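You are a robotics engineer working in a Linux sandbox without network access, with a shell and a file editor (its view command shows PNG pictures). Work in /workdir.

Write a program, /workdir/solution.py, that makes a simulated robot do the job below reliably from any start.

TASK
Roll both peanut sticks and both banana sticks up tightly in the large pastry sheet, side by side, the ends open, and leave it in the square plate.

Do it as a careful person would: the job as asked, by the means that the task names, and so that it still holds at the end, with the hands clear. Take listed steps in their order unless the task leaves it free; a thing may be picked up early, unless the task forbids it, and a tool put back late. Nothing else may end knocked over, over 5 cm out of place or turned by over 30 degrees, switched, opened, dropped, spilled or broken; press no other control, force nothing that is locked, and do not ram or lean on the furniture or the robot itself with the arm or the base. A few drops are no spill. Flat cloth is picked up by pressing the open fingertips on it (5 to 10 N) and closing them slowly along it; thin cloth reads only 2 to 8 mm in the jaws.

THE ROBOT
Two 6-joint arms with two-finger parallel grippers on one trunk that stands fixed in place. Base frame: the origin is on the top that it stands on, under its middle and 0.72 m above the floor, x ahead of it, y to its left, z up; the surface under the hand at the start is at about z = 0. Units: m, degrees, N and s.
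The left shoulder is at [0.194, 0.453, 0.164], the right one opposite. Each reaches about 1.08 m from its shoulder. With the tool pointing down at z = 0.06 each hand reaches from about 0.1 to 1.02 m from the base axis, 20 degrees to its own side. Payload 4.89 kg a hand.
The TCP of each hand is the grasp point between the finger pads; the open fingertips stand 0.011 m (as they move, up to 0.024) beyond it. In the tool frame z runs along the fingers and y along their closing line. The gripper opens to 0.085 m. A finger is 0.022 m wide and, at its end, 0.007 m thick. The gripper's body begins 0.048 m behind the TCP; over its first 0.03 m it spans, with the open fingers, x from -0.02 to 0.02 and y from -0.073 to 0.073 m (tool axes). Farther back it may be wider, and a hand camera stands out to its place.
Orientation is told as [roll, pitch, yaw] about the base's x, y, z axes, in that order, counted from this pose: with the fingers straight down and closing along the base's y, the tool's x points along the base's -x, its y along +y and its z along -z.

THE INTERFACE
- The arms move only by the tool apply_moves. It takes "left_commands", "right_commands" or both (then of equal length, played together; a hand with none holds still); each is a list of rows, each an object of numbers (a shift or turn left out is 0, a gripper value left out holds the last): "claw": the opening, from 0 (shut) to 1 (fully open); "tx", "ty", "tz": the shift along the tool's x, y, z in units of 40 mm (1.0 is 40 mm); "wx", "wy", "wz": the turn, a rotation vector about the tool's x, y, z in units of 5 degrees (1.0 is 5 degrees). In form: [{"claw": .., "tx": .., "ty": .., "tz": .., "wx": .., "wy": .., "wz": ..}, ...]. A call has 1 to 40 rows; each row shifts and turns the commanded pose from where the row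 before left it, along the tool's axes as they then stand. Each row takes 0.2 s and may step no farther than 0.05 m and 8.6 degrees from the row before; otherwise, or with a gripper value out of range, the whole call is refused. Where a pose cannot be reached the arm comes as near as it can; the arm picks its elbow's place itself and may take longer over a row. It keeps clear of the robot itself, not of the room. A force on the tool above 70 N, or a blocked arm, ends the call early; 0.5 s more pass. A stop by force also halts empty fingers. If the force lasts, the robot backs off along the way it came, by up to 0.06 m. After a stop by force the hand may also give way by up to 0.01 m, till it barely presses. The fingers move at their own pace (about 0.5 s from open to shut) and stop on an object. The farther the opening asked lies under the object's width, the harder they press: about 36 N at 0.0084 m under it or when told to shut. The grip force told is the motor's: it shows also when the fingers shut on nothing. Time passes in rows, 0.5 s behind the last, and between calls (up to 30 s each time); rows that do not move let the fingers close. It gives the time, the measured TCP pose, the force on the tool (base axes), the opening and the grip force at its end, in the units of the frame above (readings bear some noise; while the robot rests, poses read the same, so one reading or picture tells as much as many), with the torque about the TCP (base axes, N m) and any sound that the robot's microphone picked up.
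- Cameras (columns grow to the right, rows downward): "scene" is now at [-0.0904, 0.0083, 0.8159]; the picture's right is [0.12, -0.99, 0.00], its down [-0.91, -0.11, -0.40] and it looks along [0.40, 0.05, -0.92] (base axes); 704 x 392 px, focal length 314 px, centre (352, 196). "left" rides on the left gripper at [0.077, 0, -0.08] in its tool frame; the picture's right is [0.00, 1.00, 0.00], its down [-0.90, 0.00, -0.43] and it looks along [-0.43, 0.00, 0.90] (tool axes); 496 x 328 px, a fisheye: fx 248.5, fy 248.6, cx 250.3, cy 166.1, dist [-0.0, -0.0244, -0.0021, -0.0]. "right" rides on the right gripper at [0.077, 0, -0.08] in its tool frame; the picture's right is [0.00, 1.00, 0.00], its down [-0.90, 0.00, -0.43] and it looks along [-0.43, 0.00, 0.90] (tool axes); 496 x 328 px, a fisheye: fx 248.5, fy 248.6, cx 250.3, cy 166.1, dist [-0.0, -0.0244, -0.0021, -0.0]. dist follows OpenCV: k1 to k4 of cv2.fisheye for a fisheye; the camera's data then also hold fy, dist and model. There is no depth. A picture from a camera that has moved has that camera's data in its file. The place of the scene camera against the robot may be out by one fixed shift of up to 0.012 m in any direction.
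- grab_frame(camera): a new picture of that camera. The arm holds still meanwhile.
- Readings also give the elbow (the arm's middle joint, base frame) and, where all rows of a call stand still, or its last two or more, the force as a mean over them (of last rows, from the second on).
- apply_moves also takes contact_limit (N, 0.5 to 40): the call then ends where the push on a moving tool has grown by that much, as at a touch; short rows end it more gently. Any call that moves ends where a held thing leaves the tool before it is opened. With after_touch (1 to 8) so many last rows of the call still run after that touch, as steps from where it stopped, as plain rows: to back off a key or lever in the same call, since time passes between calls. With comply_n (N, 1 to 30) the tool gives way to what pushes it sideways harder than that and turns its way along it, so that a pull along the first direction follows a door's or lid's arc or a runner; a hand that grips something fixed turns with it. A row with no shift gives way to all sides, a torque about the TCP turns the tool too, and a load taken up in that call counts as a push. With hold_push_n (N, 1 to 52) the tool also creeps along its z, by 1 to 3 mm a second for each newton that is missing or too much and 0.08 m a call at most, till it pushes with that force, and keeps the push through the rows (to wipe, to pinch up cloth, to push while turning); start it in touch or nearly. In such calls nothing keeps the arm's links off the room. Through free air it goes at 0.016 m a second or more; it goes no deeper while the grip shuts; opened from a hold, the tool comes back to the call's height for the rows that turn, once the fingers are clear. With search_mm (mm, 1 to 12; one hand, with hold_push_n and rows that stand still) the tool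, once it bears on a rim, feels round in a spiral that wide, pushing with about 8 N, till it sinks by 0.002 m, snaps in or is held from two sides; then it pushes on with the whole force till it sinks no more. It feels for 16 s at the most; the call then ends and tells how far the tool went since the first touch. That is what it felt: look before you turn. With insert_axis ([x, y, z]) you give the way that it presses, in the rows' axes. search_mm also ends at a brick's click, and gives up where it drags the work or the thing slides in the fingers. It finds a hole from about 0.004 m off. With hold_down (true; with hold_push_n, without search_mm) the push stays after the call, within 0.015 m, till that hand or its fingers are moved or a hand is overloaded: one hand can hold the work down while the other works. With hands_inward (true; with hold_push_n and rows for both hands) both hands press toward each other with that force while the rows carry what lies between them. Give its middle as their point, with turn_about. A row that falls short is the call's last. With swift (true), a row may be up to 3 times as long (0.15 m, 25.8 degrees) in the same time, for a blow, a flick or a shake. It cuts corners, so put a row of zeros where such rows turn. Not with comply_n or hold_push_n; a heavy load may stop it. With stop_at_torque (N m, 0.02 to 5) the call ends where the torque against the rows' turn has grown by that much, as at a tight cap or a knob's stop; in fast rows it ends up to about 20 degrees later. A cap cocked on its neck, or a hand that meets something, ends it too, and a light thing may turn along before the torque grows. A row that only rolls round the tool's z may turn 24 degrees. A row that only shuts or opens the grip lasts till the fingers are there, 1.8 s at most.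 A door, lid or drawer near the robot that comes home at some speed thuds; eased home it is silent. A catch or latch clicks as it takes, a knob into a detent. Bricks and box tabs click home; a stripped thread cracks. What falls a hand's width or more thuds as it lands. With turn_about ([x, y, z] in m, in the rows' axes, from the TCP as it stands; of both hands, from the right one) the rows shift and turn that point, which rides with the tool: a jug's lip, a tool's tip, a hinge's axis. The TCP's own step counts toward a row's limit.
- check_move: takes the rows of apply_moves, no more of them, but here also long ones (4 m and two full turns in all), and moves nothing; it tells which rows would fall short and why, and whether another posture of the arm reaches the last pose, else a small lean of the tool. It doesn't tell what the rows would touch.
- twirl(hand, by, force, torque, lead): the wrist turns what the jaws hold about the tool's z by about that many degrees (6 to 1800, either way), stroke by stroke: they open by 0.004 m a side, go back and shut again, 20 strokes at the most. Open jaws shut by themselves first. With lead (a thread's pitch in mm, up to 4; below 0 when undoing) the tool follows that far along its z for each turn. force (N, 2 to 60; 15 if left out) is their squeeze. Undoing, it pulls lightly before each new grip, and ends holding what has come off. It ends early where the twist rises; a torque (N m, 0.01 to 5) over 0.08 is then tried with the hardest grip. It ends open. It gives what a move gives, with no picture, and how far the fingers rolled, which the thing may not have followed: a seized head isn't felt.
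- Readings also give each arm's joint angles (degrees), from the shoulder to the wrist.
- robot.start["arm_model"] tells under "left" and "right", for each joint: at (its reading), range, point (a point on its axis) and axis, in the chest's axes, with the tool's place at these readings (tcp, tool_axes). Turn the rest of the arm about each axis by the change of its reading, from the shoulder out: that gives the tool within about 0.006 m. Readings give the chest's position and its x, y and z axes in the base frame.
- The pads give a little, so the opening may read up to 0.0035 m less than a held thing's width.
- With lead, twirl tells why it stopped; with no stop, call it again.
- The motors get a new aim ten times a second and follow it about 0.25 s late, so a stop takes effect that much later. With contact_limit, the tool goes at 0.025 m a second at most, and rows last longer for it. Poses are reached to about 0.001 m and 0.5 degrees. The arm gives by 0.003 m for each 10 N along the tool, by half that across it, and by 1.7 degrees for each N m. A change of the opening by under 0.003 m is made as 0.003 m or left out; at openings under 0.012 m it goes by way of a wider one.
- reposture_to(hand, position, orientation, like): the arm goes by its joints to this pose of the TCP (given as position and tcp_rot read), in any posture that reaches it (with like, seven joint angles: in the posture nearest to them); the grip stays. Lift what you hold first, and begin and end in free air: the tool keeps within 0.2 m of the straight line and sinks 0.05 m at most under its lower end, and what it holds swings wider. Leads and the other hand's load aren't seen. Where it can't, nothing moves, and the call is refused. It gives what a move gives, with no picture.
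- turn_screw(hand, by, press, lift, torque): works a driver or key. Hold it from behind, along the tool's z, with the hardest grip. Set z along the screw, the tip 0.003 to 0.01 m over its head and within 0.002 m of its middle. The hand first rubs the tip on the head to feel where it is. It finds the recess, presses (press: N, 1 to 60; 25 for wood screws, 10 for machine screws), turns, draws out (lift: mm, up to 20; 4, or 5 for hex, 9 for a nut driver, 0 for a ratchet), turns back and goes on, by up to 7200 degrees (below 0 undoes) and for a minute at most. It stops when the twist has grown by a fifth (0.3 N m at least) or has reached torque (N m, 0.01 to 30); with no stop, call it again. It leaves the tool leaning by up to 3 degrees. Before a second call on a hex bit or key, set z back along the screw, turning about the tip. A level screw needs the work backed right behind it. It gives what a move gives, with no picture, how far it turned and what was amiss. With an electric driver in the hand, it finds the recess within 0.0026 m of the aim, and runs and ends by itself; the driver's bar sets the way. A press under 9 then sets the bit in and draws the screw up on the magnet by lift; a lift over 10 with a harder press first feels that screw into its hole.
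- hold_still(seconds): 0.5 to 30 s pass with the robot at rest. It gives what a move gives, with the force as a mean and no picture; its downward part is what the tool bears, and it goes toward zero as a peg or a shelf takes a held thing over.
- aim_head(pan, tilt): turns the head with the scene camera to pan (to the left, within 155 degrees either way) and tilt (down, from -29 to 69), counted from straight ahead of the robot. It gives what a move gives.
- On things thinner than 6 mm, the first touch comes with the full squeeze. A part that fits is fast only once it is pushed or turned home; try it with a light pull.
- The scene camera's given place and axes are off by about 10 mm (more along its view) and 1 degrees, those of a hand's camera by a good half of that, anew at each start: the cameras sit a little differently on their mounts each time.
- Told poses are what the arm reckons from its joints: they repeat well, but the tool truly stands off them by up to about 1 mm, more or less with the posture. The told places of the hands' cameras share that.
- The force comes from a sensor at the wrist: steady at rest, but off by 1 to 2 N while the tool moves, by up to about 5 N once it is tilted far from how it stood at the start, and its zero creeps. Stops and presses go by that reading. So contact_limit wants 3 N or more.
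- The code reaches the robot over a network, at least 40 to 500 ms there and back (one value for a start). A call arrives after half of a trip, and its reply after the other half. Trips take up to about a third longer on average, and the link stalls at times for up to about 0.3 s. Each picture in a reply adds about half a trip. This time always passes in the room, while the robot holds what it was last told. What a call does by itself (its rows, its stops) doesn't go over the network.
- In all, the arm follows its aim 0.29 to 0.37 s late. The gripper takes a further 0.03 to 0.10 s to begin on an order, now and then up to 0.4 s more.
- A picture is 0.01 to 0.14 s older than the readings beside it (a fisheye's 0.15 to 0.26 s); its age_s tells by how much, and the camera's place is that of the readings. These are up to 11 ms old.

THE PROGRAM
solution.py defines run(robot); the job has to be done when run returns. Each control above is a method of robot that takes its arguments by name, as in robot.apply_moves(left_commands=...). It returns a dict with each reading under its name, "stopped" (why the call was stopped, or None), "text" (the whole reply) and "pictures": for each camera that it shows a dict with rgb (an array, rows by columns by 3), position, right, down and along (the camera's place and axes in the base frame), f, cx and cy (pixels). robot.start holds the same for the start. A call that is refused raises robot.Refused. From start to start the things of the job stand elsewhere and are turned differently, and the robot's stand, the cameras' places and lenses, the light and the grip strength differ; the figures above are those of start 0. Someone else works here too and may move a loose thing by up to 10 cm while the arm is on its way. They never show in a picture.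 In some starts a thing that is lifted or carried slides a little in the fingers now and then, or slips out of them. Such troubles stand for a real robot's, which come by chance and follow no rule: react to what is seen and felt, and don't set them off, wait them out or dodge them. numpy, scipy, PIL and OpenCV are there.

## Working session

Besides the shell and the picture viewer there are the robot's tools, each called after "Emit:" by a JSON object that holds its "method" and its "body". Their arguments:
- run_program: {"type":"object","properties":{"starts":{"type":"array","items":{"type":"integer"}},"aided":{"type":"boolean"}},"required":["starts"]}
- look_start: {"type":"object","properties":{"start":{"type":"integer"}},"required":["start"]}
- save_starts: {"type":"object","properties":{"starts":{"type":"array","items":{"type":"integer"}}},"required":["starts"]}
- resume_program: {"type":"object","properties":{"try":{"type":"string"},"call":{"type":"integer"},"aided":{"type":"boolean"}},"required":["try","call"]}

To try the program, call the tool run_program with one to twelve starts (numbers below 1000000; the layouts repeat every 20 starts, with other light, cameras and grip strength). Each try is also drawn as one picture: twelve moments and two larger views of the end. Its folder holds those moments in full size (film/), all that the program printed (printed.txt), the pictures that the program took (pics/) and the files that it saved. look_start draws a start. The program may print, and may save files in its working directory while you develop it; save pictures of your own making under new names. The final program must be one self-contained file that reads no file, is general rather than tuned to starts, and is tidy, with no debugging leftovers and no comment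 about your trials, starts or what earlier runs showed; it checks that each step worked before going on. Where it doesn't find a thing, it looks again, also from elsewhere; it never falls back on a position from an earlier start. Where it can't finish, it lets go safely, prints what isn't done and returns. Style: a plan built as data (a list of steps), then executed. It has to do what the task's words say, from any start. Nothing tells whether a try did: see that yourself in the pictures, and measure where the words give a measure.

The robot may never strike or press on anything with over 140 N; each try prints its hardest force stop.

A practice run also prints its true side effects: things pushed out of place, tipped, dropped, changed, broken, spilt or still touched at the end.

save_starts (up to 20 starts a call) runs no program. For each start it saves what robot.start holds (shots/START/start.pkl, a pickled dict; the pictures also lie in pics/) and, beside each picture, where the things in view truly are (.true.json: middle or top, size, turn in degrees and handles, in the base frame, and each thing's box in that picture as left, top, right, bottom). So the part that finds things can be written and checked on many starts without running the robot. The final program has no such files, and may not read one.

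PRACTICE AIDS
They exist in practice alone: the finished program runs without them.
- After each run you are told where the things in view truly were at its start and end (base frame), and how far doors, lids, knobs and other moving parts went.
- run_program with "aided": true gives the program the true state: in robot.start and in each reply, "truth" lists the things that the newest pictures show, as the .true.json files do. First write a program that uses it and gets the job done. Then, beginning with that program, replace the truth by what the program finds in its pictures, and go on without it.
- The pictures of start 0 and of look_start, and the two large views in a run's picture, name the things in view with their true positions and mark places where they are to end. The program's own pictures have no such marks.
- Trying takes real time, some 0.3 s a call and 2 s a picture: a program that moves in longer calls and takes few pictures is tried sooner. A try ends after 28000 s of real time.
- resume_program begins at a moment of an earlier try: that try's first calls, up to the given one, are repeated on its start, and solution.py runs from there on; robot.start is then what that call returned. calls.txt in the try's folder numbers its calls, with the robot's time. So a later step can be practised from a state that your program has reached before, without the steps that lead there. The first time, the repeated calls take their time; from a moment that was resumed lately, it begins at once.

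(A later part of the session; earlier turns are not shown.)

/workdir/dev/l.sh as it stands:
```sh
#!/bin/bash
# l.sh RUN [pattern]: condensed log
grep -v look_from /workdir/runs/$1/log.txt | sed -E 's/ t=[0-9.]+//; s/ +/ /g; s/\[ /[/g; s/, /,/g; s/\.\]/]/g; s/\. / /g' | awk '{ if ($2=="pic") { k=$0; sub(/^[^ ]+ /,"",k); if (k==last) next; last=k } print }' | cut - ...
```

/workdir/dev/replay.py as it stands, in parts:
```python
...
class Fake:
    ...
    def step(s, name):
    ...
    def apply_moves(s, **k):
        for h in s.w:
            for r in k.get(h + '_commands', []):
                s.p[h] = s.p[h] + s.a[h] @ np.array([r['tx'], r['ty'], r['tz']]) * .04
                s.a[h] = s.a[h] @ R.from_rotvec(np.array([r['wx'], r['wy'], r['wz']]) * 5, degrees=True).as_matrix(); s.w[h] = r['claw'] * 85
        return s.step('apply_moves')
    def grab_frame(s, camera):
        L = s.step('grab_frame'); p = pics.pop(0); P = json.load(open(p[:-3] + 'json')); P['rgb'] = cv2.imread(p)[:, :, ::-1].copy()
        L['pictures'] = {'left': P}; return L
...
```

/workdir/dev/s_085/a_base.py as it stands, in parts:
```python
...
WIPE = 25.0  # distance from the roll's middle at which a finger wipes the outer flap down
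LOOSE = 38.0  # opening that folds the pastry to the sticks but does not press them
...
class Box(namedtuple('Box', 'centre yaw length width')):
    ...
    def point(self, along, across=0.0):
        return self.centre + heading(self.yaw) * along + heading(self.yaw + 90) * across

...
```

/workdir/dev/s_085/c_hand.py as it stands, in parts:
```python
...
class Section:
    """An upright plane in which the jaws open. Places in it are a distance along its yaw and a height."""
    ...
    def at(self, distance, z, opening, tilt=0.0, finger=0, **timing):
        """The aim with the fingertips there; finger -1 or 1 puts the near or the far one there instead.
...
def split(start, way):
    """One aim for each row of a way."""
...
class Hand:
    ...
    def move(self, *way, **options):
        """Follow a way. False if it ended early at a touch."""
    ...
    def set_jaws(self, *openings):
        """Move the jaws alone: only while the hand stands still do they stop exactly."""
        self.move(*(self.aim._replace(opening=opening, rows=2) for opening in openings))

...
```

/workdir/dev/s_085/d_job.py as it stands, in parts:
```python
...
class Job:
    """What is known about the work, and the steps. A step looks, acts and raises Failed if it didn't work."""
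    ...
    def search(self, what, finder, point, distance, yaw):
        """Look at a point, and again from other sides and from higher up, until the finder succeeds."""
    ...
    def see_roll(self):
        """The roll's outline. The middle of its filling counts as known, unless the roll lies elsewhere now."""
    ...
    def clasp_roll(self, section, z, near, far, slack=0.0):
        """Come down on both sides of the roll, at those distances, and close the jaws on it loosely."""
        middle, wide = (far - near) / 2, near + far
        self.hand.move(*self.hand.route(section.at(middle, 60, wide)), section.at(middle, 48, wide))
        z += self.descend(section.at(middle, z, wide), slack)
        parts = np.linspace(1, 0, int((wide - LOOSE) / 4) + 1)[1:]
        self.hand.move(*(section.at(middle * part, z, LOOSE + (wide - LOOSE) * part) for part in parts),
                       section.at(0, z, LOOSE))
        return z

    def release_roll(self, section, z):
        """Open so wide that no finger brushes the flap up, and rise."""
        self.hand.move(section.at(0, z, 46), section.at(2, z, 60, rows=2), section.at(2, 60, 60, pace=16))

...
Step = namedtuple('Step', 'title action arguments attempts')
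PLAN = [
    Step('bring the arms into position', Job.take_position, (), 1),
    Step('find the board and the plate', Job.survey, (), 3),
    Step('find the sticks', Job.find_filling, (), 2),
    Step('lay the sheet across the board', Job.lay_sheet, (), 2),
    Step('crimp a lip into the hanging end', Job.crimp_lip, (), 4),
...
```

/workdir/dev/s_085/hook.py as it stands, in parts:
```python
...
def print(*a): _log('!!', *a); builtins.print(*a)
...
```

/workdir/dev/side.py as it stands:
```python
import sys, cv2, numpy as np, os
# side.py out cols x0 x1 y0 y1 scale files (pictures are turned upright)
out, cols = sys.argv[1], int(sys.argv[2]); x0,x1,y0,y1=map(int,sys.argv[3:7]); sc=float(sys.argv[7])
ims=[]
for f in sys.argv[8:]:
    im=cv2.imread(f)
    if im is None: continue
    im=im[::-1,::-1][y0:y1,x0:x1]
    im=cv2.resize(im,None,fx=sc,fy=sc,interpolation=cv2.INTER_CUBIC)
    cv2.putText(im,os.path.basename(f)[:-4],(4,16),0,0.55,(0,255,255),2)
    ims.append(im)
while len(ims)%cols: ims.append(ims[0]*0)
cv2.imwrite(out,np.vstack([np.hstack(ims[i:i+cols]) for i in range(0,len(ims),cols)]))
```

View /tmp/e.png

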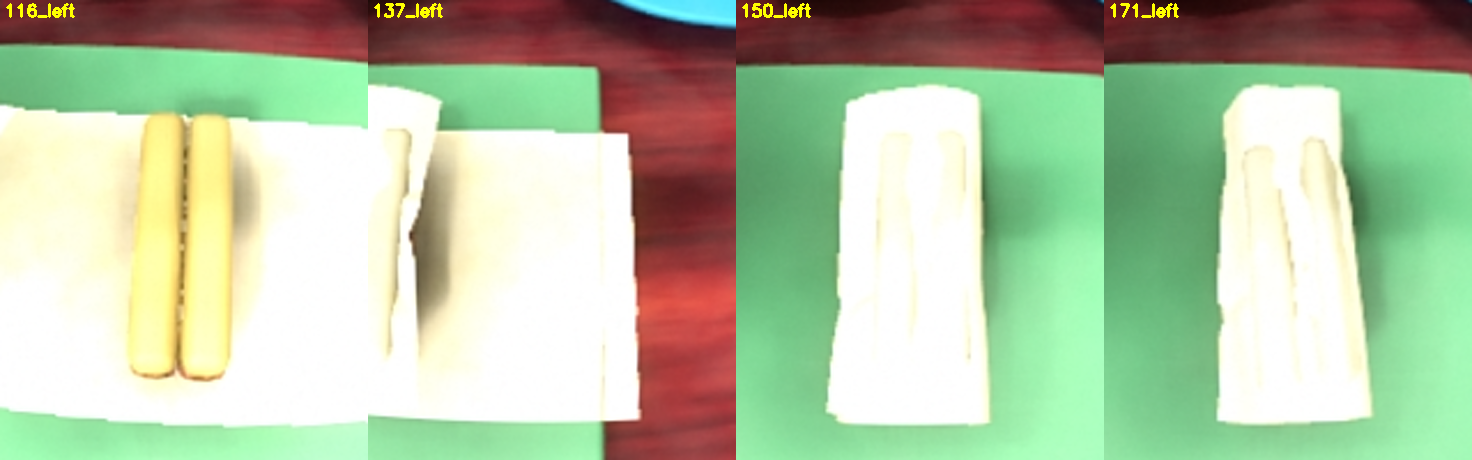

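```bash
cd /workdir && python3 dev/r.py 085_start1116:124
```

```text
1338 ../../solution.py
('tighten the roll', 124) [268.2, 2.7, 149.0, 194.5]
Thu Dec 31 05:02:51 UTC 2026
```

Emit:
{"method": "resume_program", "body": {"try": "085_start1116", "call": 124, "aided": true}}

```text
start 1116: the program ran to its end; ended at 244 s after 38 calls; force stops 0; side effects: none; picture: runs/087_start1116/film.png
truly, at the start (base frame, m): plate top [0.48, -0.201, 0.004], turned 90.0 degrees; large pastry sheet middle [0.256, 0.012, 0.008], its own corners [[0.163, 0.084, 0.008], [0.151, -0.041, 0.008], [0.348, -0.06, 0.008], [0.36, 0.064, 0.008]], 100% lying open; peanut stick middle [0.243, 0.294, 0.012], turned 0.0 degrees; peanut stick middle [0.243, 0.253, 0.012], turned 0.0 degrees; banana stick middle [0.243, 0.212, 0.012], turned 0.0 degrees; banana stick middle [0.243, 0.171, 0.012], turned 0.0 degrees; wide bowl middle [0.462, 0.023, 0.041], turned 90.0 degrees; pastry wrapper middle [0.483, 0.01, 0.011], its own corners [[0.51, -0.009, 0.022], [0.496, 0.035, 0.009], [0.455, 0.027, 0.008], [0.466, -0.011, 0.01]], 100% lying open; pastry wrapper middle [0.462, 0.014, 0.01], its own corners [[0.491, 0.004, 0.012], [0.475, 0.04, 0.008], [0.436, 0.027, 0.006], [0.453, -0.016, 0.01]], 100% lying open; pastry wrapper middle [0.469, 0.016, 0.01], its own corners [[0.505, 0.012, 0.014], [0.477, 0.047, 0.006], [0.435, 0.021, 0.006], [0.457, -0.016, 0.01]], 100% lying open; pastry wrapper middle [0.466, 0.003, 0.009], its own corners [[0.494, -0.014, 0.015], [0.487, 0.025, 0.008], [0.439, 0.019, 0.005], [0.443, -0.019, 0.01]], 100% lying open; pastry wrapper middle [0.48, 0.016, 0.009], its own corners [[0.514, -0.002, 0.023], [0.493, 0.041, 0.008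], [0.448, 0.034, 0.006], [0.462, -0.008, 0.008]], 100% lying open; pastry wrapper middle [0.462, 0.018, 0.009], its own corners [[0.487, 0.001, 0.011], [0.484, 0.044, 0.006], [0.439, 0.032, 0.006], [0.437, -0.007, 0.006]], 100% lying open; pastry wrapper middle [0.475, -0.001, 0.008], its own corners [[0.499, -0.017, 0.019], [0.501, 0.021, 0.006], [0.445, 0.015, 0.005], [0.454, -0.022, 0.01]], 100% lying open; pastry wrapper middle [0.484, 0.023, 0.008], its own corners [[0.517, 0.007, 0.022], [0.499, 0.046, 0.011], [0.452, 0.038, 0.006], [0.464, -0.001, 0.008]], 100% lying open; pastry wrapper middle [0.498, 0.038, 0.01], its own corners [[0.517, 0.018, 0.02], [0.508, 0.061, 0.027], [0.481, 0.057, 0.004], [0.481, 0.012, 0.004]], 93% lying open
truly, at the end (base frame, m): plate top [0.479, -0.201, 0.004], turned 90.0 degrees; large pastry sheet middle [0.476, -0.202, 0.023], its own corners [[0.509, -0.255, 0.037], [0.425, -0.169, 0.037], [0.448, -0.146, 0.017], [0.531, -0.232, 0.017]], 25% lying open; peanut stick middle [0.478, -0.199, 0.013], turned -46.0 degrees; peanut stick middle [0.466, -0.21, 0.013], turned -46.0 degrees; banana stick middle [0.467, -0.211, 0.029], turned -46.0 degrees; square plate middle [0.48, -0.201, 0.018], turned 90.0 degrees; peanut roll middle [0.514, -0.165, 0.009], turned 123.0 degrees; peanut roll middle [0.521, -0.154, 0.009], turned 123.0 degrees; peanut roll middle [0.53, -0.147, 0.009], turned 123.0 degrees; peanut roll middle [0.538, -0.141, 0.011], turned 126.0 degrees; wide bowl middle [0.462, 0.023, 0.041], turned 90.0 degrees; pastry wrapper middle [0.462, 0.014, 0.01], its own corners [[0.491, 0.004, 0.012], [0.475, 0.04, 0.008], [0.436, 0.027, 0.006], [0.453, -0.016, 0.01]], 100% lying open; pastry wrapper middle [0.469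, 0.016, 0.01], its own corners [[0.505, 0.012, 0.014], [0.477, 0.047, 0.006], [0.435, 0.021, 0.006], [0.457, -0.016, 0.01]], 100% lying open; pastry wrapper middle [0.483, 0.01, 0.011], its own corners [[0.51, -0.009, 0.022], [0.496, 0.035, 0.009], [0.455, 0.027, 0.008], [0.466, -0.011, 0.01]], 100% lying open; pastry wrapper middle [0.48, 0.016, 0.009], its own corners [[0.514, -0.002, 0.023], [0.493, 0.041, 0.008], [0.448, 0.034, 0.006], [0.462, -0.008, 0.008]], 100% lying open; pastry wrapper middle [0.484, 0.023, 0.008], its own corners [[0.517, 0.007, 0.022], [0.499, 0.046, 0.011], [0.452, 0.038, 0.006], [0.464, -0.001, 0.008]], 100% lying open
The roll lies in the plate.
```

```bash
cd /workdir; dev/l.sh 087_start1116 140 | head -32; for s in 129 134; do :; done; python3 - <<'E'
import re,glob,numpy as np
W=[]
for f in sorted(glob.glob('/workdir/runs/0[678]*_start*/log.txt')):
    if '085_' in f: continue
    t=open(f).read()
    m=re.search(r'== tighten the roll.*?== find',t,re.S)
    if not m: continue
    L=m[0].split('\n')
    for a,b in zip(L,L[1:]):
        if 'descend' in a and 'clasp_roll' in b:
            W.append((float(re.search(r' w=([\d.]+)',b)[1]),float(re.search(r' g=([\d.]+)',b)[1]),f.split('/')[3]))
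w=np.array([x[0] for x in W]); print(len(W),np.percentile(w,[0,5,25,50,75,95,100])); print(sorted(W)[:8]); print(sorted(W,key=lambda x:-x[1])[:8])
E
```

```text
== tighten the roll call 124
[126] clasp_roll l4 p=[216.5 4.1 68 ] r=[0.0,-0.2,-5.1] F=[-0.1,-0.4,0.3] w=55.9 g=0.2 
[127] descend l8 p=[216.3 3.8 31.9] r=[0.0,-0.2,-5.1] F=[0.1,0.0,0.1] w=55.9 g=0.0 
[128] clasp_roll l5 p=[217 6.3 35.1] r=[-0.1,-0.2,-5.1] F=[0.0,-0.3,-0.2] w=36.1 g=0.3 
[129] release_roll l6 p=[216.4 9.8 78.9] r=[-0.1,0.1,-4.6] F=[-0.1,-0.5,-0.3] w=60.0 g=0.0 
[131] clasp_roll l4 p=[295.8 -2.2 67.2] r=[0.0,0.2,-4.6] F=[-0.1,-0.2,0.2] w=55.9 g=0.0 
[132] descend l8 p=[295.5 -2.4 31.4] r=[0.0,0.1,-4.6] F=[0.0,-0.1,0.4] w=55.9 g=0.2 
[133] clasp_roll l5 p=[296.2 0.8 34.1] r=[0.0,0.1,-4.6] F=[-0.1,-0.6,-0.1] w=35.2 g=0.5 
[134] release_roll l6 p=[296 3 79.2] r=[0.0,0.1,-5.1] F=[0.1,-0.1,-0.3] w=60.5 g=0.1 
[137] pic [[317,-10,41],[196,-2,41],[199,32,21],[318,23,22]] p[256 12 17]y-5 p[255 -4 17]y-5 b[256 12 33]y-5 b[255 -5 33]y-5
 seen a closed roll B(258.1,7.0,38 y175.6 127.9x46.3)
== find room in the plate call 137
 seen the plate [B(477.2,-201.1,4 y2.6 269.1x269.1) <2341>]
 landing B(473.3,-204.8,4 y-45.9 0.0x0.0)
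== put the roll in the plate call 140
 seen a closed roll B(259.1,7.0,38 y175.5 128.2x46.3)
[144] clasp_roll l3 p=[256.2 2.5 68.6] r=[0.0,0.1,-5.0] F=[-0.6,-0.2,0.5] w=53.1 g=0.0 
[145] descend l8 p=[256.1 2.5 32.8] r=[0.0,0.1,-4.9] F=[-0.5,-0.1,0.4] w=53.1 g=0.0 
[146] clasp_roll l4 p=[255.6 4 35.1] r=[0.0,0.1,-4.9] F=[-0.2,-0.3,-0.2] w=38.0 g=0.1 
[147] squeeze l2 p=[255.6 4 35 ] r=[0.0,0.1,-5.0] F=[0.0,-0.2,-0.1] w=34.7 g=8.7 
[148] try_lift l2 p=[255.6 3.7 42.4] r=[0.0,0.1,-5.0] F=[0.0,-0.4,-1.6] w=34.7 g=9.2 
[149] carry_roll l12 p=[472.4 -204.7 83.4] r=[-0.2,0.0,-45.9] F=[-0.4,0.3,-1.0] w=34.7 g=8.5 
[150] pic [[511,-256,91],[426,-168,91],[447,-148,70],[529,-236,70]] p[478 -200 67]y-46 p[466 -211 67]y-46 b[478 -200 83]y-46 b[467 -211 83]y
[151] carry_roll l1 p=[473.9 -205.8 63.7] r=[0.3,0.1,-45.9] F=[0.1,-0.1,-0.7] w=34.7 g=9.1 
[152] descend l7 p=[473.1 -204.9 31.8] r=[-0.2,0.0,-45.9] F=[0.2,-0.1,-0.5] w=34.7 g=8.4 
[153] release_roll l7 p=[474.3 -202.9 79.6] r=[-0.2,0.0,-45.9] F=[0.1,-0.4,-0.1] w=60.0 g=0.0 
[156] pic [[509,-255,37],[425,-169,37],[448,-146,17],[531,-232,17]] p[478 -199 13]y-46 p[466 -210 13]y-46 b[478 -199 29]y-46 b[467 -211 29]y
 seen a closed roll B(476.6,-204.9,34 y133.6 127.9x42.7)
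== leave the roll tightly closed call 156
 seen a closed roll B(476.6,-204.9,34 y133.7 127.9x42.7)
!! The roll lies in the plate.
86 [35.2   35.5   37.2   38.    38.475 45.85  46.1  ]
[(35.2, 0.3, '072_start712'), (35.2, 0.5, '087_start1116'), (35.3, 0.7, '078_start904'), (35.5, 0.0, '072_start701'), (35.5, 0.2, '072_start701'), (35.5, 0.6, '084_start1011'), (35.6, 0.3, '072_start705'), (35.7, 0.1, '072_start712')]
[(37.2, 1.2, '072_start711'), (37.2, 0.9, '078_start910'), (36.9, 0.8, '084_start1002'), (35.3, 0.7, '078_start904'), (44.3, 0.6, '066_start511'), (38.1, 0.6, '072_start711'), (36.8, 0.6, '084_start1006'), (35.5, 0.6, '084_start1011')]
```

```bash
cd /workdir && cat > solution.py <<'E'
import numpy as np
def run(robot):
    S = robot.start
    print({k: S[k] for k in ('time_s', 'left_position', 'left_tcp_rot', 'left_width', 'left_finger_force', 'left_contact_force', 'stopped')})
    L = robot.grab_frame(camera='left')
    T = L.get('truth'); T = T.get('things') if isinstance(T, dict) else T
    for t in T or []:
        if t['name'].endswith('stick'): print(t['name'], t['centre'], t['yaw'], t['tilt'])
E
```

```text
(no output)
```

Emit:
{"method": "resume_program", "body": {"try": "085_start1116", "call": 133, "aided": true}}

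```text
start 1116: the program ran to its end; ended at 210 s after 1 calls; force stops 0; side effects: big wrapper is still touched; picture: runs/088_start1116/film.png
truly, at the start (base frame, m): plate top [0.48, -0.201, 0.004], turned 90.0 degrees; large pastry sheet middle [0.256, 0.012, 0.008], its own corners [[0.163, 0.084, 0.008], [0.151, -0.041, 0.008], [0.348, -0.06, 0.008], [0.36, 0.064, 0.008]], 100% lying open; peanut stick middle [0.243, 0.294, 0.012], turned 0.0 degrees; peanut stick middle [0.243, 0.253, 0.012], turned 0.0 degrees; banana stick middle [0.243, 0.212, 0.012], turned 0.0 degrees; banana stick middle [0.243, 0.171, 0.012], turned 0.0 degrees; wide bowl middle [0.462, 0.023, 0.041], turned 90.0 degrees; pastry wrapper middle [0.483, 0.01, 0.011], its own corners [[0.51, -0.009, 0.022], [0.496, 0.035, 0.009], [0.455, 0.027, 0.008], [0.466, -0.011, 0.01]], 100% lying open; pastry wrapper middle [0.462, 0.014, 0.01], its own corners [[0.491, 0.004, 0.012], [0.475, 0.04, 0.008], [0.436, 0.027, 0.006], [0.453, -0.016, 0.01]], 100% lying open; pastry wrapper middle [0.469, 0.016, 0.01], its own corners [[0.505, 0.012, 0.014], [0.477, 0.047, 0.006], [0.435, 0.021, 0.006], [0.457, -0.016, 0.01]], 100% lying open; pastry wrapper middle [0.466, 0.003, 0.009], its own corners [[0.494, -0.014, 0.015], [0.487, 0.025, 0.008], [0.439, 0.019, 0.005], [0.443, -0.019, 0.01]], 100% lying open; pastry wrapper middle [0.48, 0.016, 0.009], its own corners [[0.514, -0.002, 0.023], [0.493, 0.041, 0.008], [0.448, 0.034, 0.006], [0.462, -0.008, 0.008]], 100% lying open; pastry wrapper middle [0.462, 0.018, 0.009], its own corners [[0.487, 0.001, 0.011], [0.484, 0.044, 0.006], [0.439, 0.032, 0.006], [0.437, -0.007, 0.006]], 100% lying open; pastry wrapper middle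 [0.475, -0.001, 0.008], its own corners [[0.499, -0.017, 0.019], [0.501, 0.021, 0.006], [0.445, 0.015, 0.005], [0.454, -0.022, 0.01]], 100% lying open; pastry wrapper middle [0.484, 0.023, 0.008], its own corners [[0.517, 0.007, 0.022], [0.499, 0.046, 0.011], [0.452, 0.038, 0.006], [0.464, -0.001, 0.008]], 100% lying open; pastry wrapper middle [0.498, 0.038, 0.01], its own corners [[0.517, 0.018, 0.02], [0.508, 0.061, 0.027], [0.481, 0.057, 0.004], [0.481, 0.012, 0.004]], 93% lying open
truly, at the end (base frame, m): plate top [0.48, -0.201, 0.004], turned 90.0 degrees; large pastry sheet middle [0.256, 0.006, 0.028], its own corners [[0.316, -0.011, 0.04], [0.195, -0.005, 0.043], [0.197, 0.032, 0.028], [0.317, 0.017, 0.025]], 25% lying open; peanut stick middle [0.251, 0.01, 0.017], turned -2.0 degrees; rolling board middle [0.256, 0.012, 0.004], turned -96.0 degrees; wide bowl middle [0.462, 0.023, 0.041], turned 90.0 degrees; filling tray middle [0.243, 0.232, 0.006], turned -90.0 degrees; ribbed bowl middle [0.47, 0.179, 0.041], turned 90.0 degrees; square plate middle [0.48, -0.201, 0.018], turned 90.0 degrees; peanut roll middle [0.514, -0.165, 0.009], turned 123.0 degrees; peanut roll middle [0.521, -0.154, 0.009], turned 123.0 degrees; peanut roll middle [0.53, -0.147, 0.009], turned 123.0 degrees; peanut roll middle [0.538, -0.141, 0.011], turned 126.0 degrees; peanut roll middle [0.619, 0.031, 0.009], turned 106.0 degrees; container lid middle [0.636, 0.037, 0.003], turned 88.0 degrees; water tub middle [0.597, 0.215, 0.038], turned 90.0 degrees; pastry brush middle [0.245, 0.44, 0.006], turned -94.0 degrees
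{'time_s': 209.4, 'left_position': [0.2972, 0.0006, 0.0346], 'left_tcp_rot': [0.0, 0.0, -4.7], 'left_width': 0.0373, 'left_finger_force': 3.1, 'left_contact_force': [0.0, -0.6, 0.0], 'stopped': None}
peanut stick [0.251, 0.01, 0.017] -2.0 1
```

```bash
cd /workdir && cp dev/solution_085.py solution.py
```

```text
(no output)
```

```bash
cd /workdir && cat > solution.py <<'E'
import numpy as np
def show(L):
    T = L.get('truth'); T = T.get('things') if isinstance(T, dict) else T
    for t in T or []:
        if t['name'].endswith('stick'): print(t['name'], t['centre'], t['yaw'], t['tilt'])
def run(robot):
    S = robot.start
    print({k: S[k] for k in ('time_s', 'left_position', 'left_tcp_rot', 'left_width', 'left_finger_force', 'left_contact_force', 'stopped')})
    show(robot.grab_frame(camera='left'))
    robot.apply_moves(left_commands=[{'claw': 60/85}]*3 + [{'tz': -.4}]*6 + [{'tx': .6}]*2)
    show(robot.grab_frame(camera='left'))
E
```

```text
(no output)
```

Emit:
{"method": "resume_program", "body": {"try": "085_start1116", "call": 132, "aided": true}}

```text
start 1116: the program ran to its end; ended at 211 s after 3 calls; force stops 0; side effects: none; picture: runs/089_start1116/film.png
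truly, at the start (base frame, m): plate top [0.48, -0.201, 0.004], turned 90.0 degrees; large pastry sheet middle [0.256, 0.012, 0.008], its own corners [[0.163, 0.084, 0.008], [0.151, -0.041, 0.008], [0.348, -0.06, 0.008], [0.36, 0.064, 0.008]], 100% lying open; peanut stick middle [0.243, 0.294, 0.012], turned 0.0 degrees; peanut stick middle [0.243, 0.253, 0.012], turned 0.0 degrees; banana stick middle [0.243, 0.212, 0.012], turned 0.0 degrees; banana stick middle [0.243, 0.171, 0.012], turned 0.0 degrees; wide bowl middle [0.462, 0.023, 0.041], turned 90.0 degrees; pastry wrapper middle [0.483, 0.01, 0.011], its own corners [[0.51, -0.009, 0.022], [0.496, 0.035, 0.009], [0.455, 0.027, 0.008], [0.466, -0.011, 0.01]], 100% lying open; pastry wrapper middle [0.462, 0.014, 0.01], its own corners [[0.491, 0.004, 0.012], [0.475, 0.04, 0.008], [0.436, 0.027, 0.006], [0.453, -0.016, 0.01]], 100% lying open; pastry wrapper middle [0.469, 0.016, 0.01], its own corners [[0.505, 0.012, 0.014], [0.477, 0.047, 0.006], [0.435, 0.021, 0.006], [0.457, -0.016, 0.01]], 100% lying open; pastry wrapper middle [0.466, 0.003, 0.009], its own corners [[0.494, -0.014, 0.015], [0.487, 0.025, 0.008], [0.439, 0.019, 0.005], [0.443, -0.019, 0.01]], 100% lying open; pastry wrapper middle [0.48, 0.016, 0.009], its own corners [[0.514, -0.002, 0.023], [0.493, 0.041, 0.008], [0.448, 0.034, 0.006], [0.462, -0.008, 0.008]], 100% lying open; pastry wrapper middle [0.462, 0.018, 0.009], its own corners [[0.487, 0.001, 0.011], [0.484, 0.044, 0.006], [0.439, 0.032, 0.006], [0.437, -0.007, 0.006]], 100% lying open; pastry wrapper middle [0.475, -0.001, 0.008], its own corners [[0.499, -0.017, 0.019], [0.501, 0.021, 0.006], [0.445, 0.015, 0.005], [0.454, -0.022, 0.01]], 100% lying open; pastry wrapper middle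 [0.484, 0.023, 0.008], its own corners [[0.517, 0.007, 0.022], [0.499, 0.046, 0.011], [0.452, 0.038, 0.006], [0.464, -0.001, 0.008]], 100% lying open; pastry wrapper middle [0.498, 0.038, 0.01], its own corners [[0.517, 0.018, 0.02], [0.508, 0.061, 0.027], [0.481, 0.057, 0.004], [0.481, 0.012, 0.004]], 93% lying open
truly, at the end (base frame, m): plate top [0.48, -0.201, 0.004], turned 90.0 degrees; large pastry sheet middle [0.256, 0.005, 0.028], its own corners [[0.315, -0.015, 0.04], [0.195, -0.004, 0.04], [0.201, 0.033, 0.027], [0.32, 0.024, 0.036]], 29% lying open; rolling board middle [0.256, 0.012, 0.004], turned -96.0 degrees; wide bowl middle [0.462, 0.023, 0.041], turned 90.0 degrees; pastry wrapper middle [0.48, 0.016, 0.009], its own corners [[0.514, -0.002, 0.023], [0.493, 0.041, 0.008], [0.448, 0.034, 0.006], [0.462, -0.008, 0.008]], 100% lying open; filling tray middle [0.243, 0.232, 0.006], turned -90.0 degrees; pastry wrapper middle [0.483, 0.01, 0.011], its own corners [[0.51, -0.009, 0.022], [0.496, 0.035, 0.009], [0.455, 0.027, 0.008], [0.466, -0.011, 0.01]], 100% lying open; pastry wrapper middle [0.484, 0.023, 0.008], its own corners [[0.517, 0.007, 0.022], [0.499, 0.046, 0.011], [0.452, 0.038, 0.006], [0.464, -0.001, 0.008]], 100% lying open; pastry wrapper middle [0.498, 0.038, 0.01], its own corners [[0.517, 0.018, 0.02], [0.508, 0.061, 0.027], [0.481, 0.057, 0.004], [0.481, 0.012, 0.004]], 93% lying open; ribbed bowl middle [0.47, 0.179, 0.041], turned 90.0 degrees; square plate middle [0.48, -0.201, 0.018], turned 90.0 degrees; peanut roll middle [0.514, -0.165, 0.009], turned 123.0 degrees; peanut roll middle [0.521, -0.154, 0.009], turned 123.0 degrees; peanut roll middle [0.53, -0.147, 0.009], turned 123.0 degrees; peanut roll middle [0.538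, -0.141, 0.011], turned 126.0 degrees; peanut roll middle [0.619, 0.031, 0.009], turned 106.0 degrees
{'time_s': 207.0, 'left_position': [0.2964, -0.0028, 0.0319], 'left_tcp_rot': [0.1, 0.2, -4.7], 'left_width': 0.0559, 'left_finger_force': 0.1, 'left_contact_force': [0.0, 0.1, 0.2], 'stopped': None}
peanut stick [0.256, 0.011, 0.017] -5.0 0
peanut stick [0.256, 0.011, 0.017] -5.0 0
```

```bash
cd /workdir && cp dev/solution_085.py solution.py; python3 dev/side.py /tmp/e.png 3 100 400 0 260 1.5 runs/088_start1116/pics/*_left.png runs/089_start1116/pics/*_left.png; ls runs/088_start1116/pics/*png runs/089_start1116/pics/*png
```

```text
runs/088_start1116/pics/164_left.png
runs/089_start1116/pics/163_left.png
runs/089_start1116/pics/165_left.png
```

```bash
cd /workdir && python3 - <<'E'
import re,glob,numpy as np,collections
D=collections.defaultdict(list)
wg=lambda l:(float(re.search(r' w=([\d.]+)',l)[1]),float(re.search(r' g=([\d.]+)',l)[1]))
for f in sorted(glob.glob('runs/0[678]*_start*/log.txt')):
    if '085_' in f or int(f[5:8])<66: continue
    L=open(f).read().split('\n'); step=''
    for i,(a,b) in enumerate(zip(L,L[1:])):
        if a.startswith('=='): step=a[3:20]
        if ' w=' not in a or ' w=' not in b: continue
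        na,nb=a.split()[1],b.split()[1]
        if nb=='squeeze' and na!='squeeze': D[step].append((*wg(a),*wg(b),f.split('/')[1]))
        if step.startswith('press') and na=='press_pile' and a.split()[2]=='l2': D[step].append((*wg(a),*wg(b),f.split('/')[1]))
for k,v in D.items():
    a=np.array([x[:4] for x in v]); print(k,len(v)); 
    for j,n in enumerate(('w0','g0','w1','g1')): print('  ',n,np.round(np.percentile(a[:,j],[0,5,25,50,75,95,100]),1))
    print('   hardest',sorted(v,key=lambda x:-x[3])[:4]); print('   narrowest',sorted(v)[:5])
E
```

```text
lay the peanut st 47
   w0 [33.8 34.  34.3 34.6 34.8 35.1 35.3]
   g0 [0.  0.  0.  0.1 0.1 0.2 0.5]
   w1 [32.3 32.3 32.4 32.4 32.5 32.5 32.5]
   g1 [1.6 2.3 2.8 3.4 4.2 5.5 6. ]
   hardest [(34.8, 0.1, 32.4, 6.0, '066_start606'), (34.8, 0.1, 32.4, 5.6, '072_start702'), (34.8, 0.1, 32.4, 5.5, '066_start619'), (34.7, 0.1, 32.3, 5.4, '066_start616')]
   narrowest [(33.8, 0.1, 32.4, 4.2, '066_start511'), (34.0, 0.0, 32.4, 2.9, '078_start901'), (34.0, 0.1, 32.3, 3.7, '066_start602'), (34.0, 0.1, 32.5, 4.7, '084_start1012'), (34.3, 0.0, 32.4, 2.4, '084_start1007')]
lay the banana st 47
   w0 [33.9 34.  34.4 34.7 34.8 35.3 35.3]
   g0 [0.  0.  0.  0.1 0.1 0.2 0.2]
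   w1 [31.1 31.2 31.2 31.3 31.4 31.6 31.7]
   g1 [2.1 2.5 3.1 3.4 3.9 4.6 5.3]
   hardest [(34.8, 0.0, 31.2, 5.3, '066_start606'), (34.8, 0.0, 31.2, 4.8, '070_start606'), (34.4, 0.0, 31.3, 4.6, '066_start500'), (34.7, 0.2, 31.4, 4.5, '066_start616')]
   narrowest [(33.9, 0.2, 31.2, 3.4, '084_start1002'), (34.0, 0.0, 31.2, 4.0, '084_start1012'), (34.0, 0.1, 31.2, 3.2, '084_start1009'), (34.0, 0.1, 31.3, 3.8, '072_start714'), (34.0, 0.1, 31.6, 3.7, '072_start705')]
put the roll in t 34
   w0 [34.7 35.3 37.1 37.8 38.2 38.8 38.9]
   g0 [0.  0.  0.1 0.2 0.3 2.4 7.1]
   w1 [34.4 34.7 34.7 34.8 34.8 35.3 36. ]
   g1 [0.  1.  3.9 5.4 6.1 8.8 9.3]
   hardest [(35.5, 0.2, 34.8, 9.3, '084_start1011'), (38.0, 0.0, 34.8, 8.9, '084_start1009'), (38.0, 0.1, 34.7, 8.7, '087_start1116'), (36.4, 0.1, 34.8, 7.2, '084_start1006')]
   narrowest [(34.7, 2.9, 34.7, 2.8, '066_start514'), (35.3, 0.9, 34.7, 6.9, '078_start904'), (35.3, 2.1, 35.3, 1.4, '066_start615'), (35.5, 0.2, 34.8, 9.3, '084_start1011'), (35.5, 0.3, 35.2, 0.7, '066_start612')]
press the sticks  68
   w0 [35.2 35.8 36.1 38.2 45.1 45.2 45.3]
   g0 [ 0.   0.   0.   0.   0.1  0.2 10.4]
   w1 [32.3 32.3 32.4 32.9 45.1 45.2 45.6]
   g1 [0.  0.  0.1 1.2 2.7 4.  4.7]
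   hardest [(36.0, 0.0, 32.5, 4.7, '078_start900'), (35.9, 0.1, 32.5, 4.7, '084_start1009'), (36.0, 0.0, 32.5, 4.3, '072_start714'), (36.0, 0.1, 32.4, 4.0, '072_start707')]
   narrowest [(35.2, 0.0, 32.4, 3.9, '070_start606'), (35.5, 0.1, 32.4, 1.5, '084_start1001'), (35.6, 0.0, 32.7, 1.1, '078_start917'), (35.7, 0.0, 32.4, 2.8, '078_start909'), (35.9, 0.1, 32.5, 4.7, '084_start1009')]
```

```bash
cd /workdir && python3 - <<'E'
p='dev/s/d_job.py'; s=open(p).read()
a=s[s.index("        parts = np.linspace(1, 0, int((wide - LOOSE) / 4) + 1)[1:]"):s.index("        return z\n\n    def release_roll")]
b='''        gap = LOOSE + 5
        parts = np.linspace(1, 0, max(int((wide - gap) / 4), 1) + 1)[1:-1]
        self.hand.move(*(section.at(middle * part, z, gap + (wide - gap) * part) for part in parts),
                       section.at(0, z, LOOSE)._replace(opening=gap))
        self.hand.set_jaws(LOOSE)
'''
s=s.replace(a,b); open(p,'w').write(s)
E
cat > dev/s/x6.py <<'E'
def _probe(job):
    h = job.hand; h.aim = h.aim._replace(opening=56)
    sec = Section(job.roll.point(40), job.roll.yaw + 90); z = 70
    h.move(sec.at(-3, z, 56, pace=16))
    out = {'A': [], 'B': [], 'C': []}
    for i in range(5):
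        parts = np.linspace(1, 0, 5)[1:]
        h.move(*(sec.at(-3 * p, z, 38 + 18 * p) for p in parts), sec.at(0, z, 38)); out['A'].append(round(h.width, 1))
        h.move(sec.at(-3, z, 56, rows=2))
        h.move(*(sec.at(-3 * p, z, 38 + 18 * p) for p in parts)); out['C'].append(round(h.width, 1))
        h.move(sec.at(-3, z, 56, rows=2))
        h.move(*(sec.at(-3 * p, z, 43 + 13 * p) for p in (2/3, 1/3)), sec.at(0, z, 38)._replace(opening=43)); w = round(h.width, 1)
        h.set_jaws(38); out['B'].append((w, round(h.width, 1)))
        h.move(sec.at(-3, z, 56, rows=2))
    print(out)
    for i in range(4):
        job.release_roll(sec, job.clasp_roll(sec, 12, 31, WIPE, 0))
    job.see_roll()
_init3 = Job.__init__
def _init4(self, robot):
    _init3(self, robot); PLAN[:] = [Step('probe', _probe, (), 1)]
Job.__init__ = _init4
E
python3 dev/r.py 085_start1116:132 x6.py
```

```text
1362 ../../solution.py
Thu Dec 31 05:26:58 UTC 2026
('tighten the roll', 124) [295.9, -2.7, 31.8, 207.0]
```

Emit:
{"method": "resume_program", "body": {"try": "085_start1116", "call": 132, "aided": true}}

```text
start 1116: the program ran to its end; ended at 298 s after 59 calls; force stops 0; side effects: none; picture: runs/090_start1116/film.png
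truly, at the start (base frame, m): plate top [0.48, -0.201, 0.004], turned 90.0 degrees; large pastry sheet middle [0.256, 0.012, 0.008], its own corners [[0.163, 0.084, 0.008], [0.151, -0.041, 0.008], [0.348, -0.06, 0.008], [0.36, 0.064, 0.008]], 100% lying open; peanut stick middle [0.243, 0.294, 0.012], turned 0.0 degrees; peanut stick middle [0.243, 0.253, 0.012], turned 0.0 degrees; banana stick middle [0.243, 0.212, 0.012], turned 0.0 degrees; banana stick middle [0.243, 0.171, 0.012], turned 0.0 degrees; wide bowl middle [0.462, 0.023, 0.041], turned 90.0 degrees; pastry wrapper middle [0.483, 0.01, 0.011], its own corners [[0.51, -0.009, 0.022], [0.496, 0.035, 0.009], [0.455, 0.027, 0.008], [0.466, -0.011, 0.01]], 100% lying open; pastry wrapper middle [0.462, 0.014, 0.01], its own corners [[0.491, 0.004, 0.012], [0.475, 0.04, 0.008], [0.436, 0.027, 0.006], [0.453, -0.016, 0.01]], 100% lying open; pastry wrapper middle [0.469, 0.016, 0.01], its own corners [[0.505, 0.012, 0.014], [0.477, 0.047, 0.006], [0.435, 0.021, 0.006], [0.457, -0.016, 0.01]], 100% lying open; pastry wrapper middle [0.466, 0.003, 0.009], its own corners [[0.494, -0.014, 0.015], [0.487, 0.025, 0.008], [0.439, 0.019, 0.005], [0.443, -0.019, 0.01]], 100% lying open; pastry wrapper middle [0.48, 0.016, 0.009], its own corners [[0.514, -0.002, 0.023], [0.493, 0.041, 0.008], [0.448, 0.034, 0.006], [0.462, -0.008, 0.008]], 100% lying open; pastry wrapper middle [0.462, 0.018, 0.009], its own corners [[0.487, 0.001, 0.011], [0.484, 0.044, 0.006], [0.439, 0.032, 0.006], [0.437, -0.007, 0.006]], 100% lying open; pastry wrapper middle [0.475, -0.001, 0.008], its own corners [[0.499, -0.017, 0.019], [0.501, 0.021, 0.006], [0.445, 0.015, 0.005], [0.454, -0.022, 0.01]], 100% lying open; pastry wrapper middle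 [0.484, 0.023, 0.008], its own corners [[0.517, 0.007, 0.022], [0.499, 0.046, 0.011], [0.452, 0.038, 0.006], [0.464, -0.001, 0.008]], 100% lying open; pastry wrapper middle [0.498, 0.038, 0.01], its own corners [[0.517, 0.018, 0.02], [0.508, 0.061, 0.027], [0.481, 0.057, 0.004], [0.481, 0.012, 0.004]], 93% lying open
truly, at the end (base frame, m): plate top [0.48, -0.201, 0.004], turned 90.0 degrees; large pastry sheet middle [0.256, 0.008, 0.027], its own corners [[0.317, -0.011, 0.04], [0.196, -0.003, 0.041], [0.199, 0.032, 0.021], [0.318, 0.021, 0.022]], 25% lying open; rolling board middle [0.256, 0.012, 0.004], turned -96.0 degrees; wide bowl middle [0.462, 0.023, 0.041], turned 90.0 degrees; pastry wrapper middle [0.462, 0.014, 0.01], its own corners [[0.491, 0.004, 0.012], [0.475, 0.04, 0.008], [0.436, 0.027, 0.006], [0.453, -0.016, 0.01]], 100% lying open; pastry wrapper middle [0.469, 0.016, 0.01], its own corners [[0.505, 0.012, 0.014], [0.477, 0.047, 0.006], [0.435, 0.021, 0.006], [0.457, -0.016, 0.01]], 100% lying open; pastry wrapper middle [0.48, 0.016, 0.009], its own corners [[0.514, -0.002, 0.023], [0.493, 0.041, 0.008], [0.448, 0.034, 0.006], [0.462, -0.008, 0.008]], 100% lying open; pastry wrapper middle [0.483, 0.01, 0.011], its own corners [[0.51, -0.009, 0.022], [0.496, 0.035, 0.009], [0.455, 0.027, 0.008], [0.466, -0.011, 0.01]], 100% lying open; pastry wrapper middle [0.481, 0.027, 0.007], its own corners [[0.516, 0.016, 0.02], [0.495, 0.056, 0.012], [0.445, 0.035, 0.005], [0.463, 0.0, 0.008]], 100% lying open; pastry wrapper middle [0.484, 0.023, 0.008], its own corners [[0.517, 0.007, 0.022], [0.499, 0.046, 0.011], [0.452, 0.038, 0.006], [0.464, -0.001, 0.008]], 100% lying open; pastry wrapper middle [0.498, 0.038, 0.01], its own corners [[0.517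, 0.018, 0.02], [0.508, 0.061, 0.027], [0.481, 0.057, 0.004], [0.481, 0.012, 0.004]], 93% lying open; filling tray middle [0.243, 0.232, 0.006], turned -90.0 degrees; ribbed bowl middle [0.47, 0.179, 0.041], turned 90.0 degrees; square plate middle [0.48, -0.201, 0.018], turned 90.0 degrees; peanut roll middle [0.514, -0.165, 0.009], turned 123.0 degrees; peanut roll middle [0.521, -0.154, 0.009], turned 123.0 degrees
{'A': [38.0, 38.4, 37.5, 38.4, 37.5], 'B': [(43.2, 38.4), (43.2, 38.0), (43.7, 37.5), (43.7, 38.4), (42.8, 38.0)], 'C': [38.0, 37.5, 38.4, 37.5, 38.0]}
The roll lies in the plate.
```

```bash
cd /workdir && cp dev/solution_085.py solution.py; grep "clasp_roll\|pic\|seen" runs/090_start1116/log.txt | sed 's/r=\[[^]]*\]//' | cut -c1-150
```

```text
[169] clasp_roll l2 t=258.6 p=[296.6  -2.2  68.1]  F=[-0.3, -0.2, 0.4] w=55.9 g=0.0 
[171] clasp_roll l3 t=262.4 p=[295.5   0.5  34.6]  F=[-0.2, -0.5, -0.2] w=43.2 g=0.0 
[172] clasp_roll l2 t=264.4 p=[295.7   0.8  34.7]  F=[0.1, -0.2, -0.1] w=36.1 g=0.1 
[174] clasp_roll l2 t=267.7 p=[296.1  -2.7  68.5]  F=[-0.3, -0.3, 0.2] w=56.4 g=0.1 
[176] clasp_roll l3 t=271.5 p=[295.3  -0.1  34.7]  F=[-0.3, -0.3, -0.1] w=43.7 g=0.1 
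[177] clasp_roll l2 t=272.7 p=[295.3  -0.2  34.7]  F=[-0.1, 0.0, -0.3] w=38.4 g=0.0 
[179] clasp_roll l2 t=275.9 p=[296.5  -2.   67.9]  F=[0.0, -0.2, 0.3] w=55.9 g=0.0 
[181] clasp_roll l3 t=279.7 p=[295.2  -0.2  34.4]  F=[0.1, -0.5, -0.1] w=43.2 g=0.1 
[182] clasp_roll l2 t=285.7 p=[295.2  -0.3  34.4]  F=[-0.3, -0.7, -0.2] w=38.0 g=0.0 
[184] clasp_roll l2 t=288.9 p=[295.7  -2.7  68.4]  F=[-0.2, -0.2, 0.7] w=55.9 g=0.0 
[186] clasp_roll l3 t=292.7 p=[297.3   0.2  34.9]  F=[-0.2, -0.3, -0.1] w=43.2 g=0.2 
[187] clasp_roll l2 t=294.1 p=[296.6   0.7  34.9]  F=[0.1, -0.3, -0.1] w=37.3 g=0.2 
[191] pic [[317,-11,40],[196,-3,41],[199,32,21],[318,21,22]]
    seen a closed roll B(258.0,7.3,38 y176.0 128.4x46.0)
```

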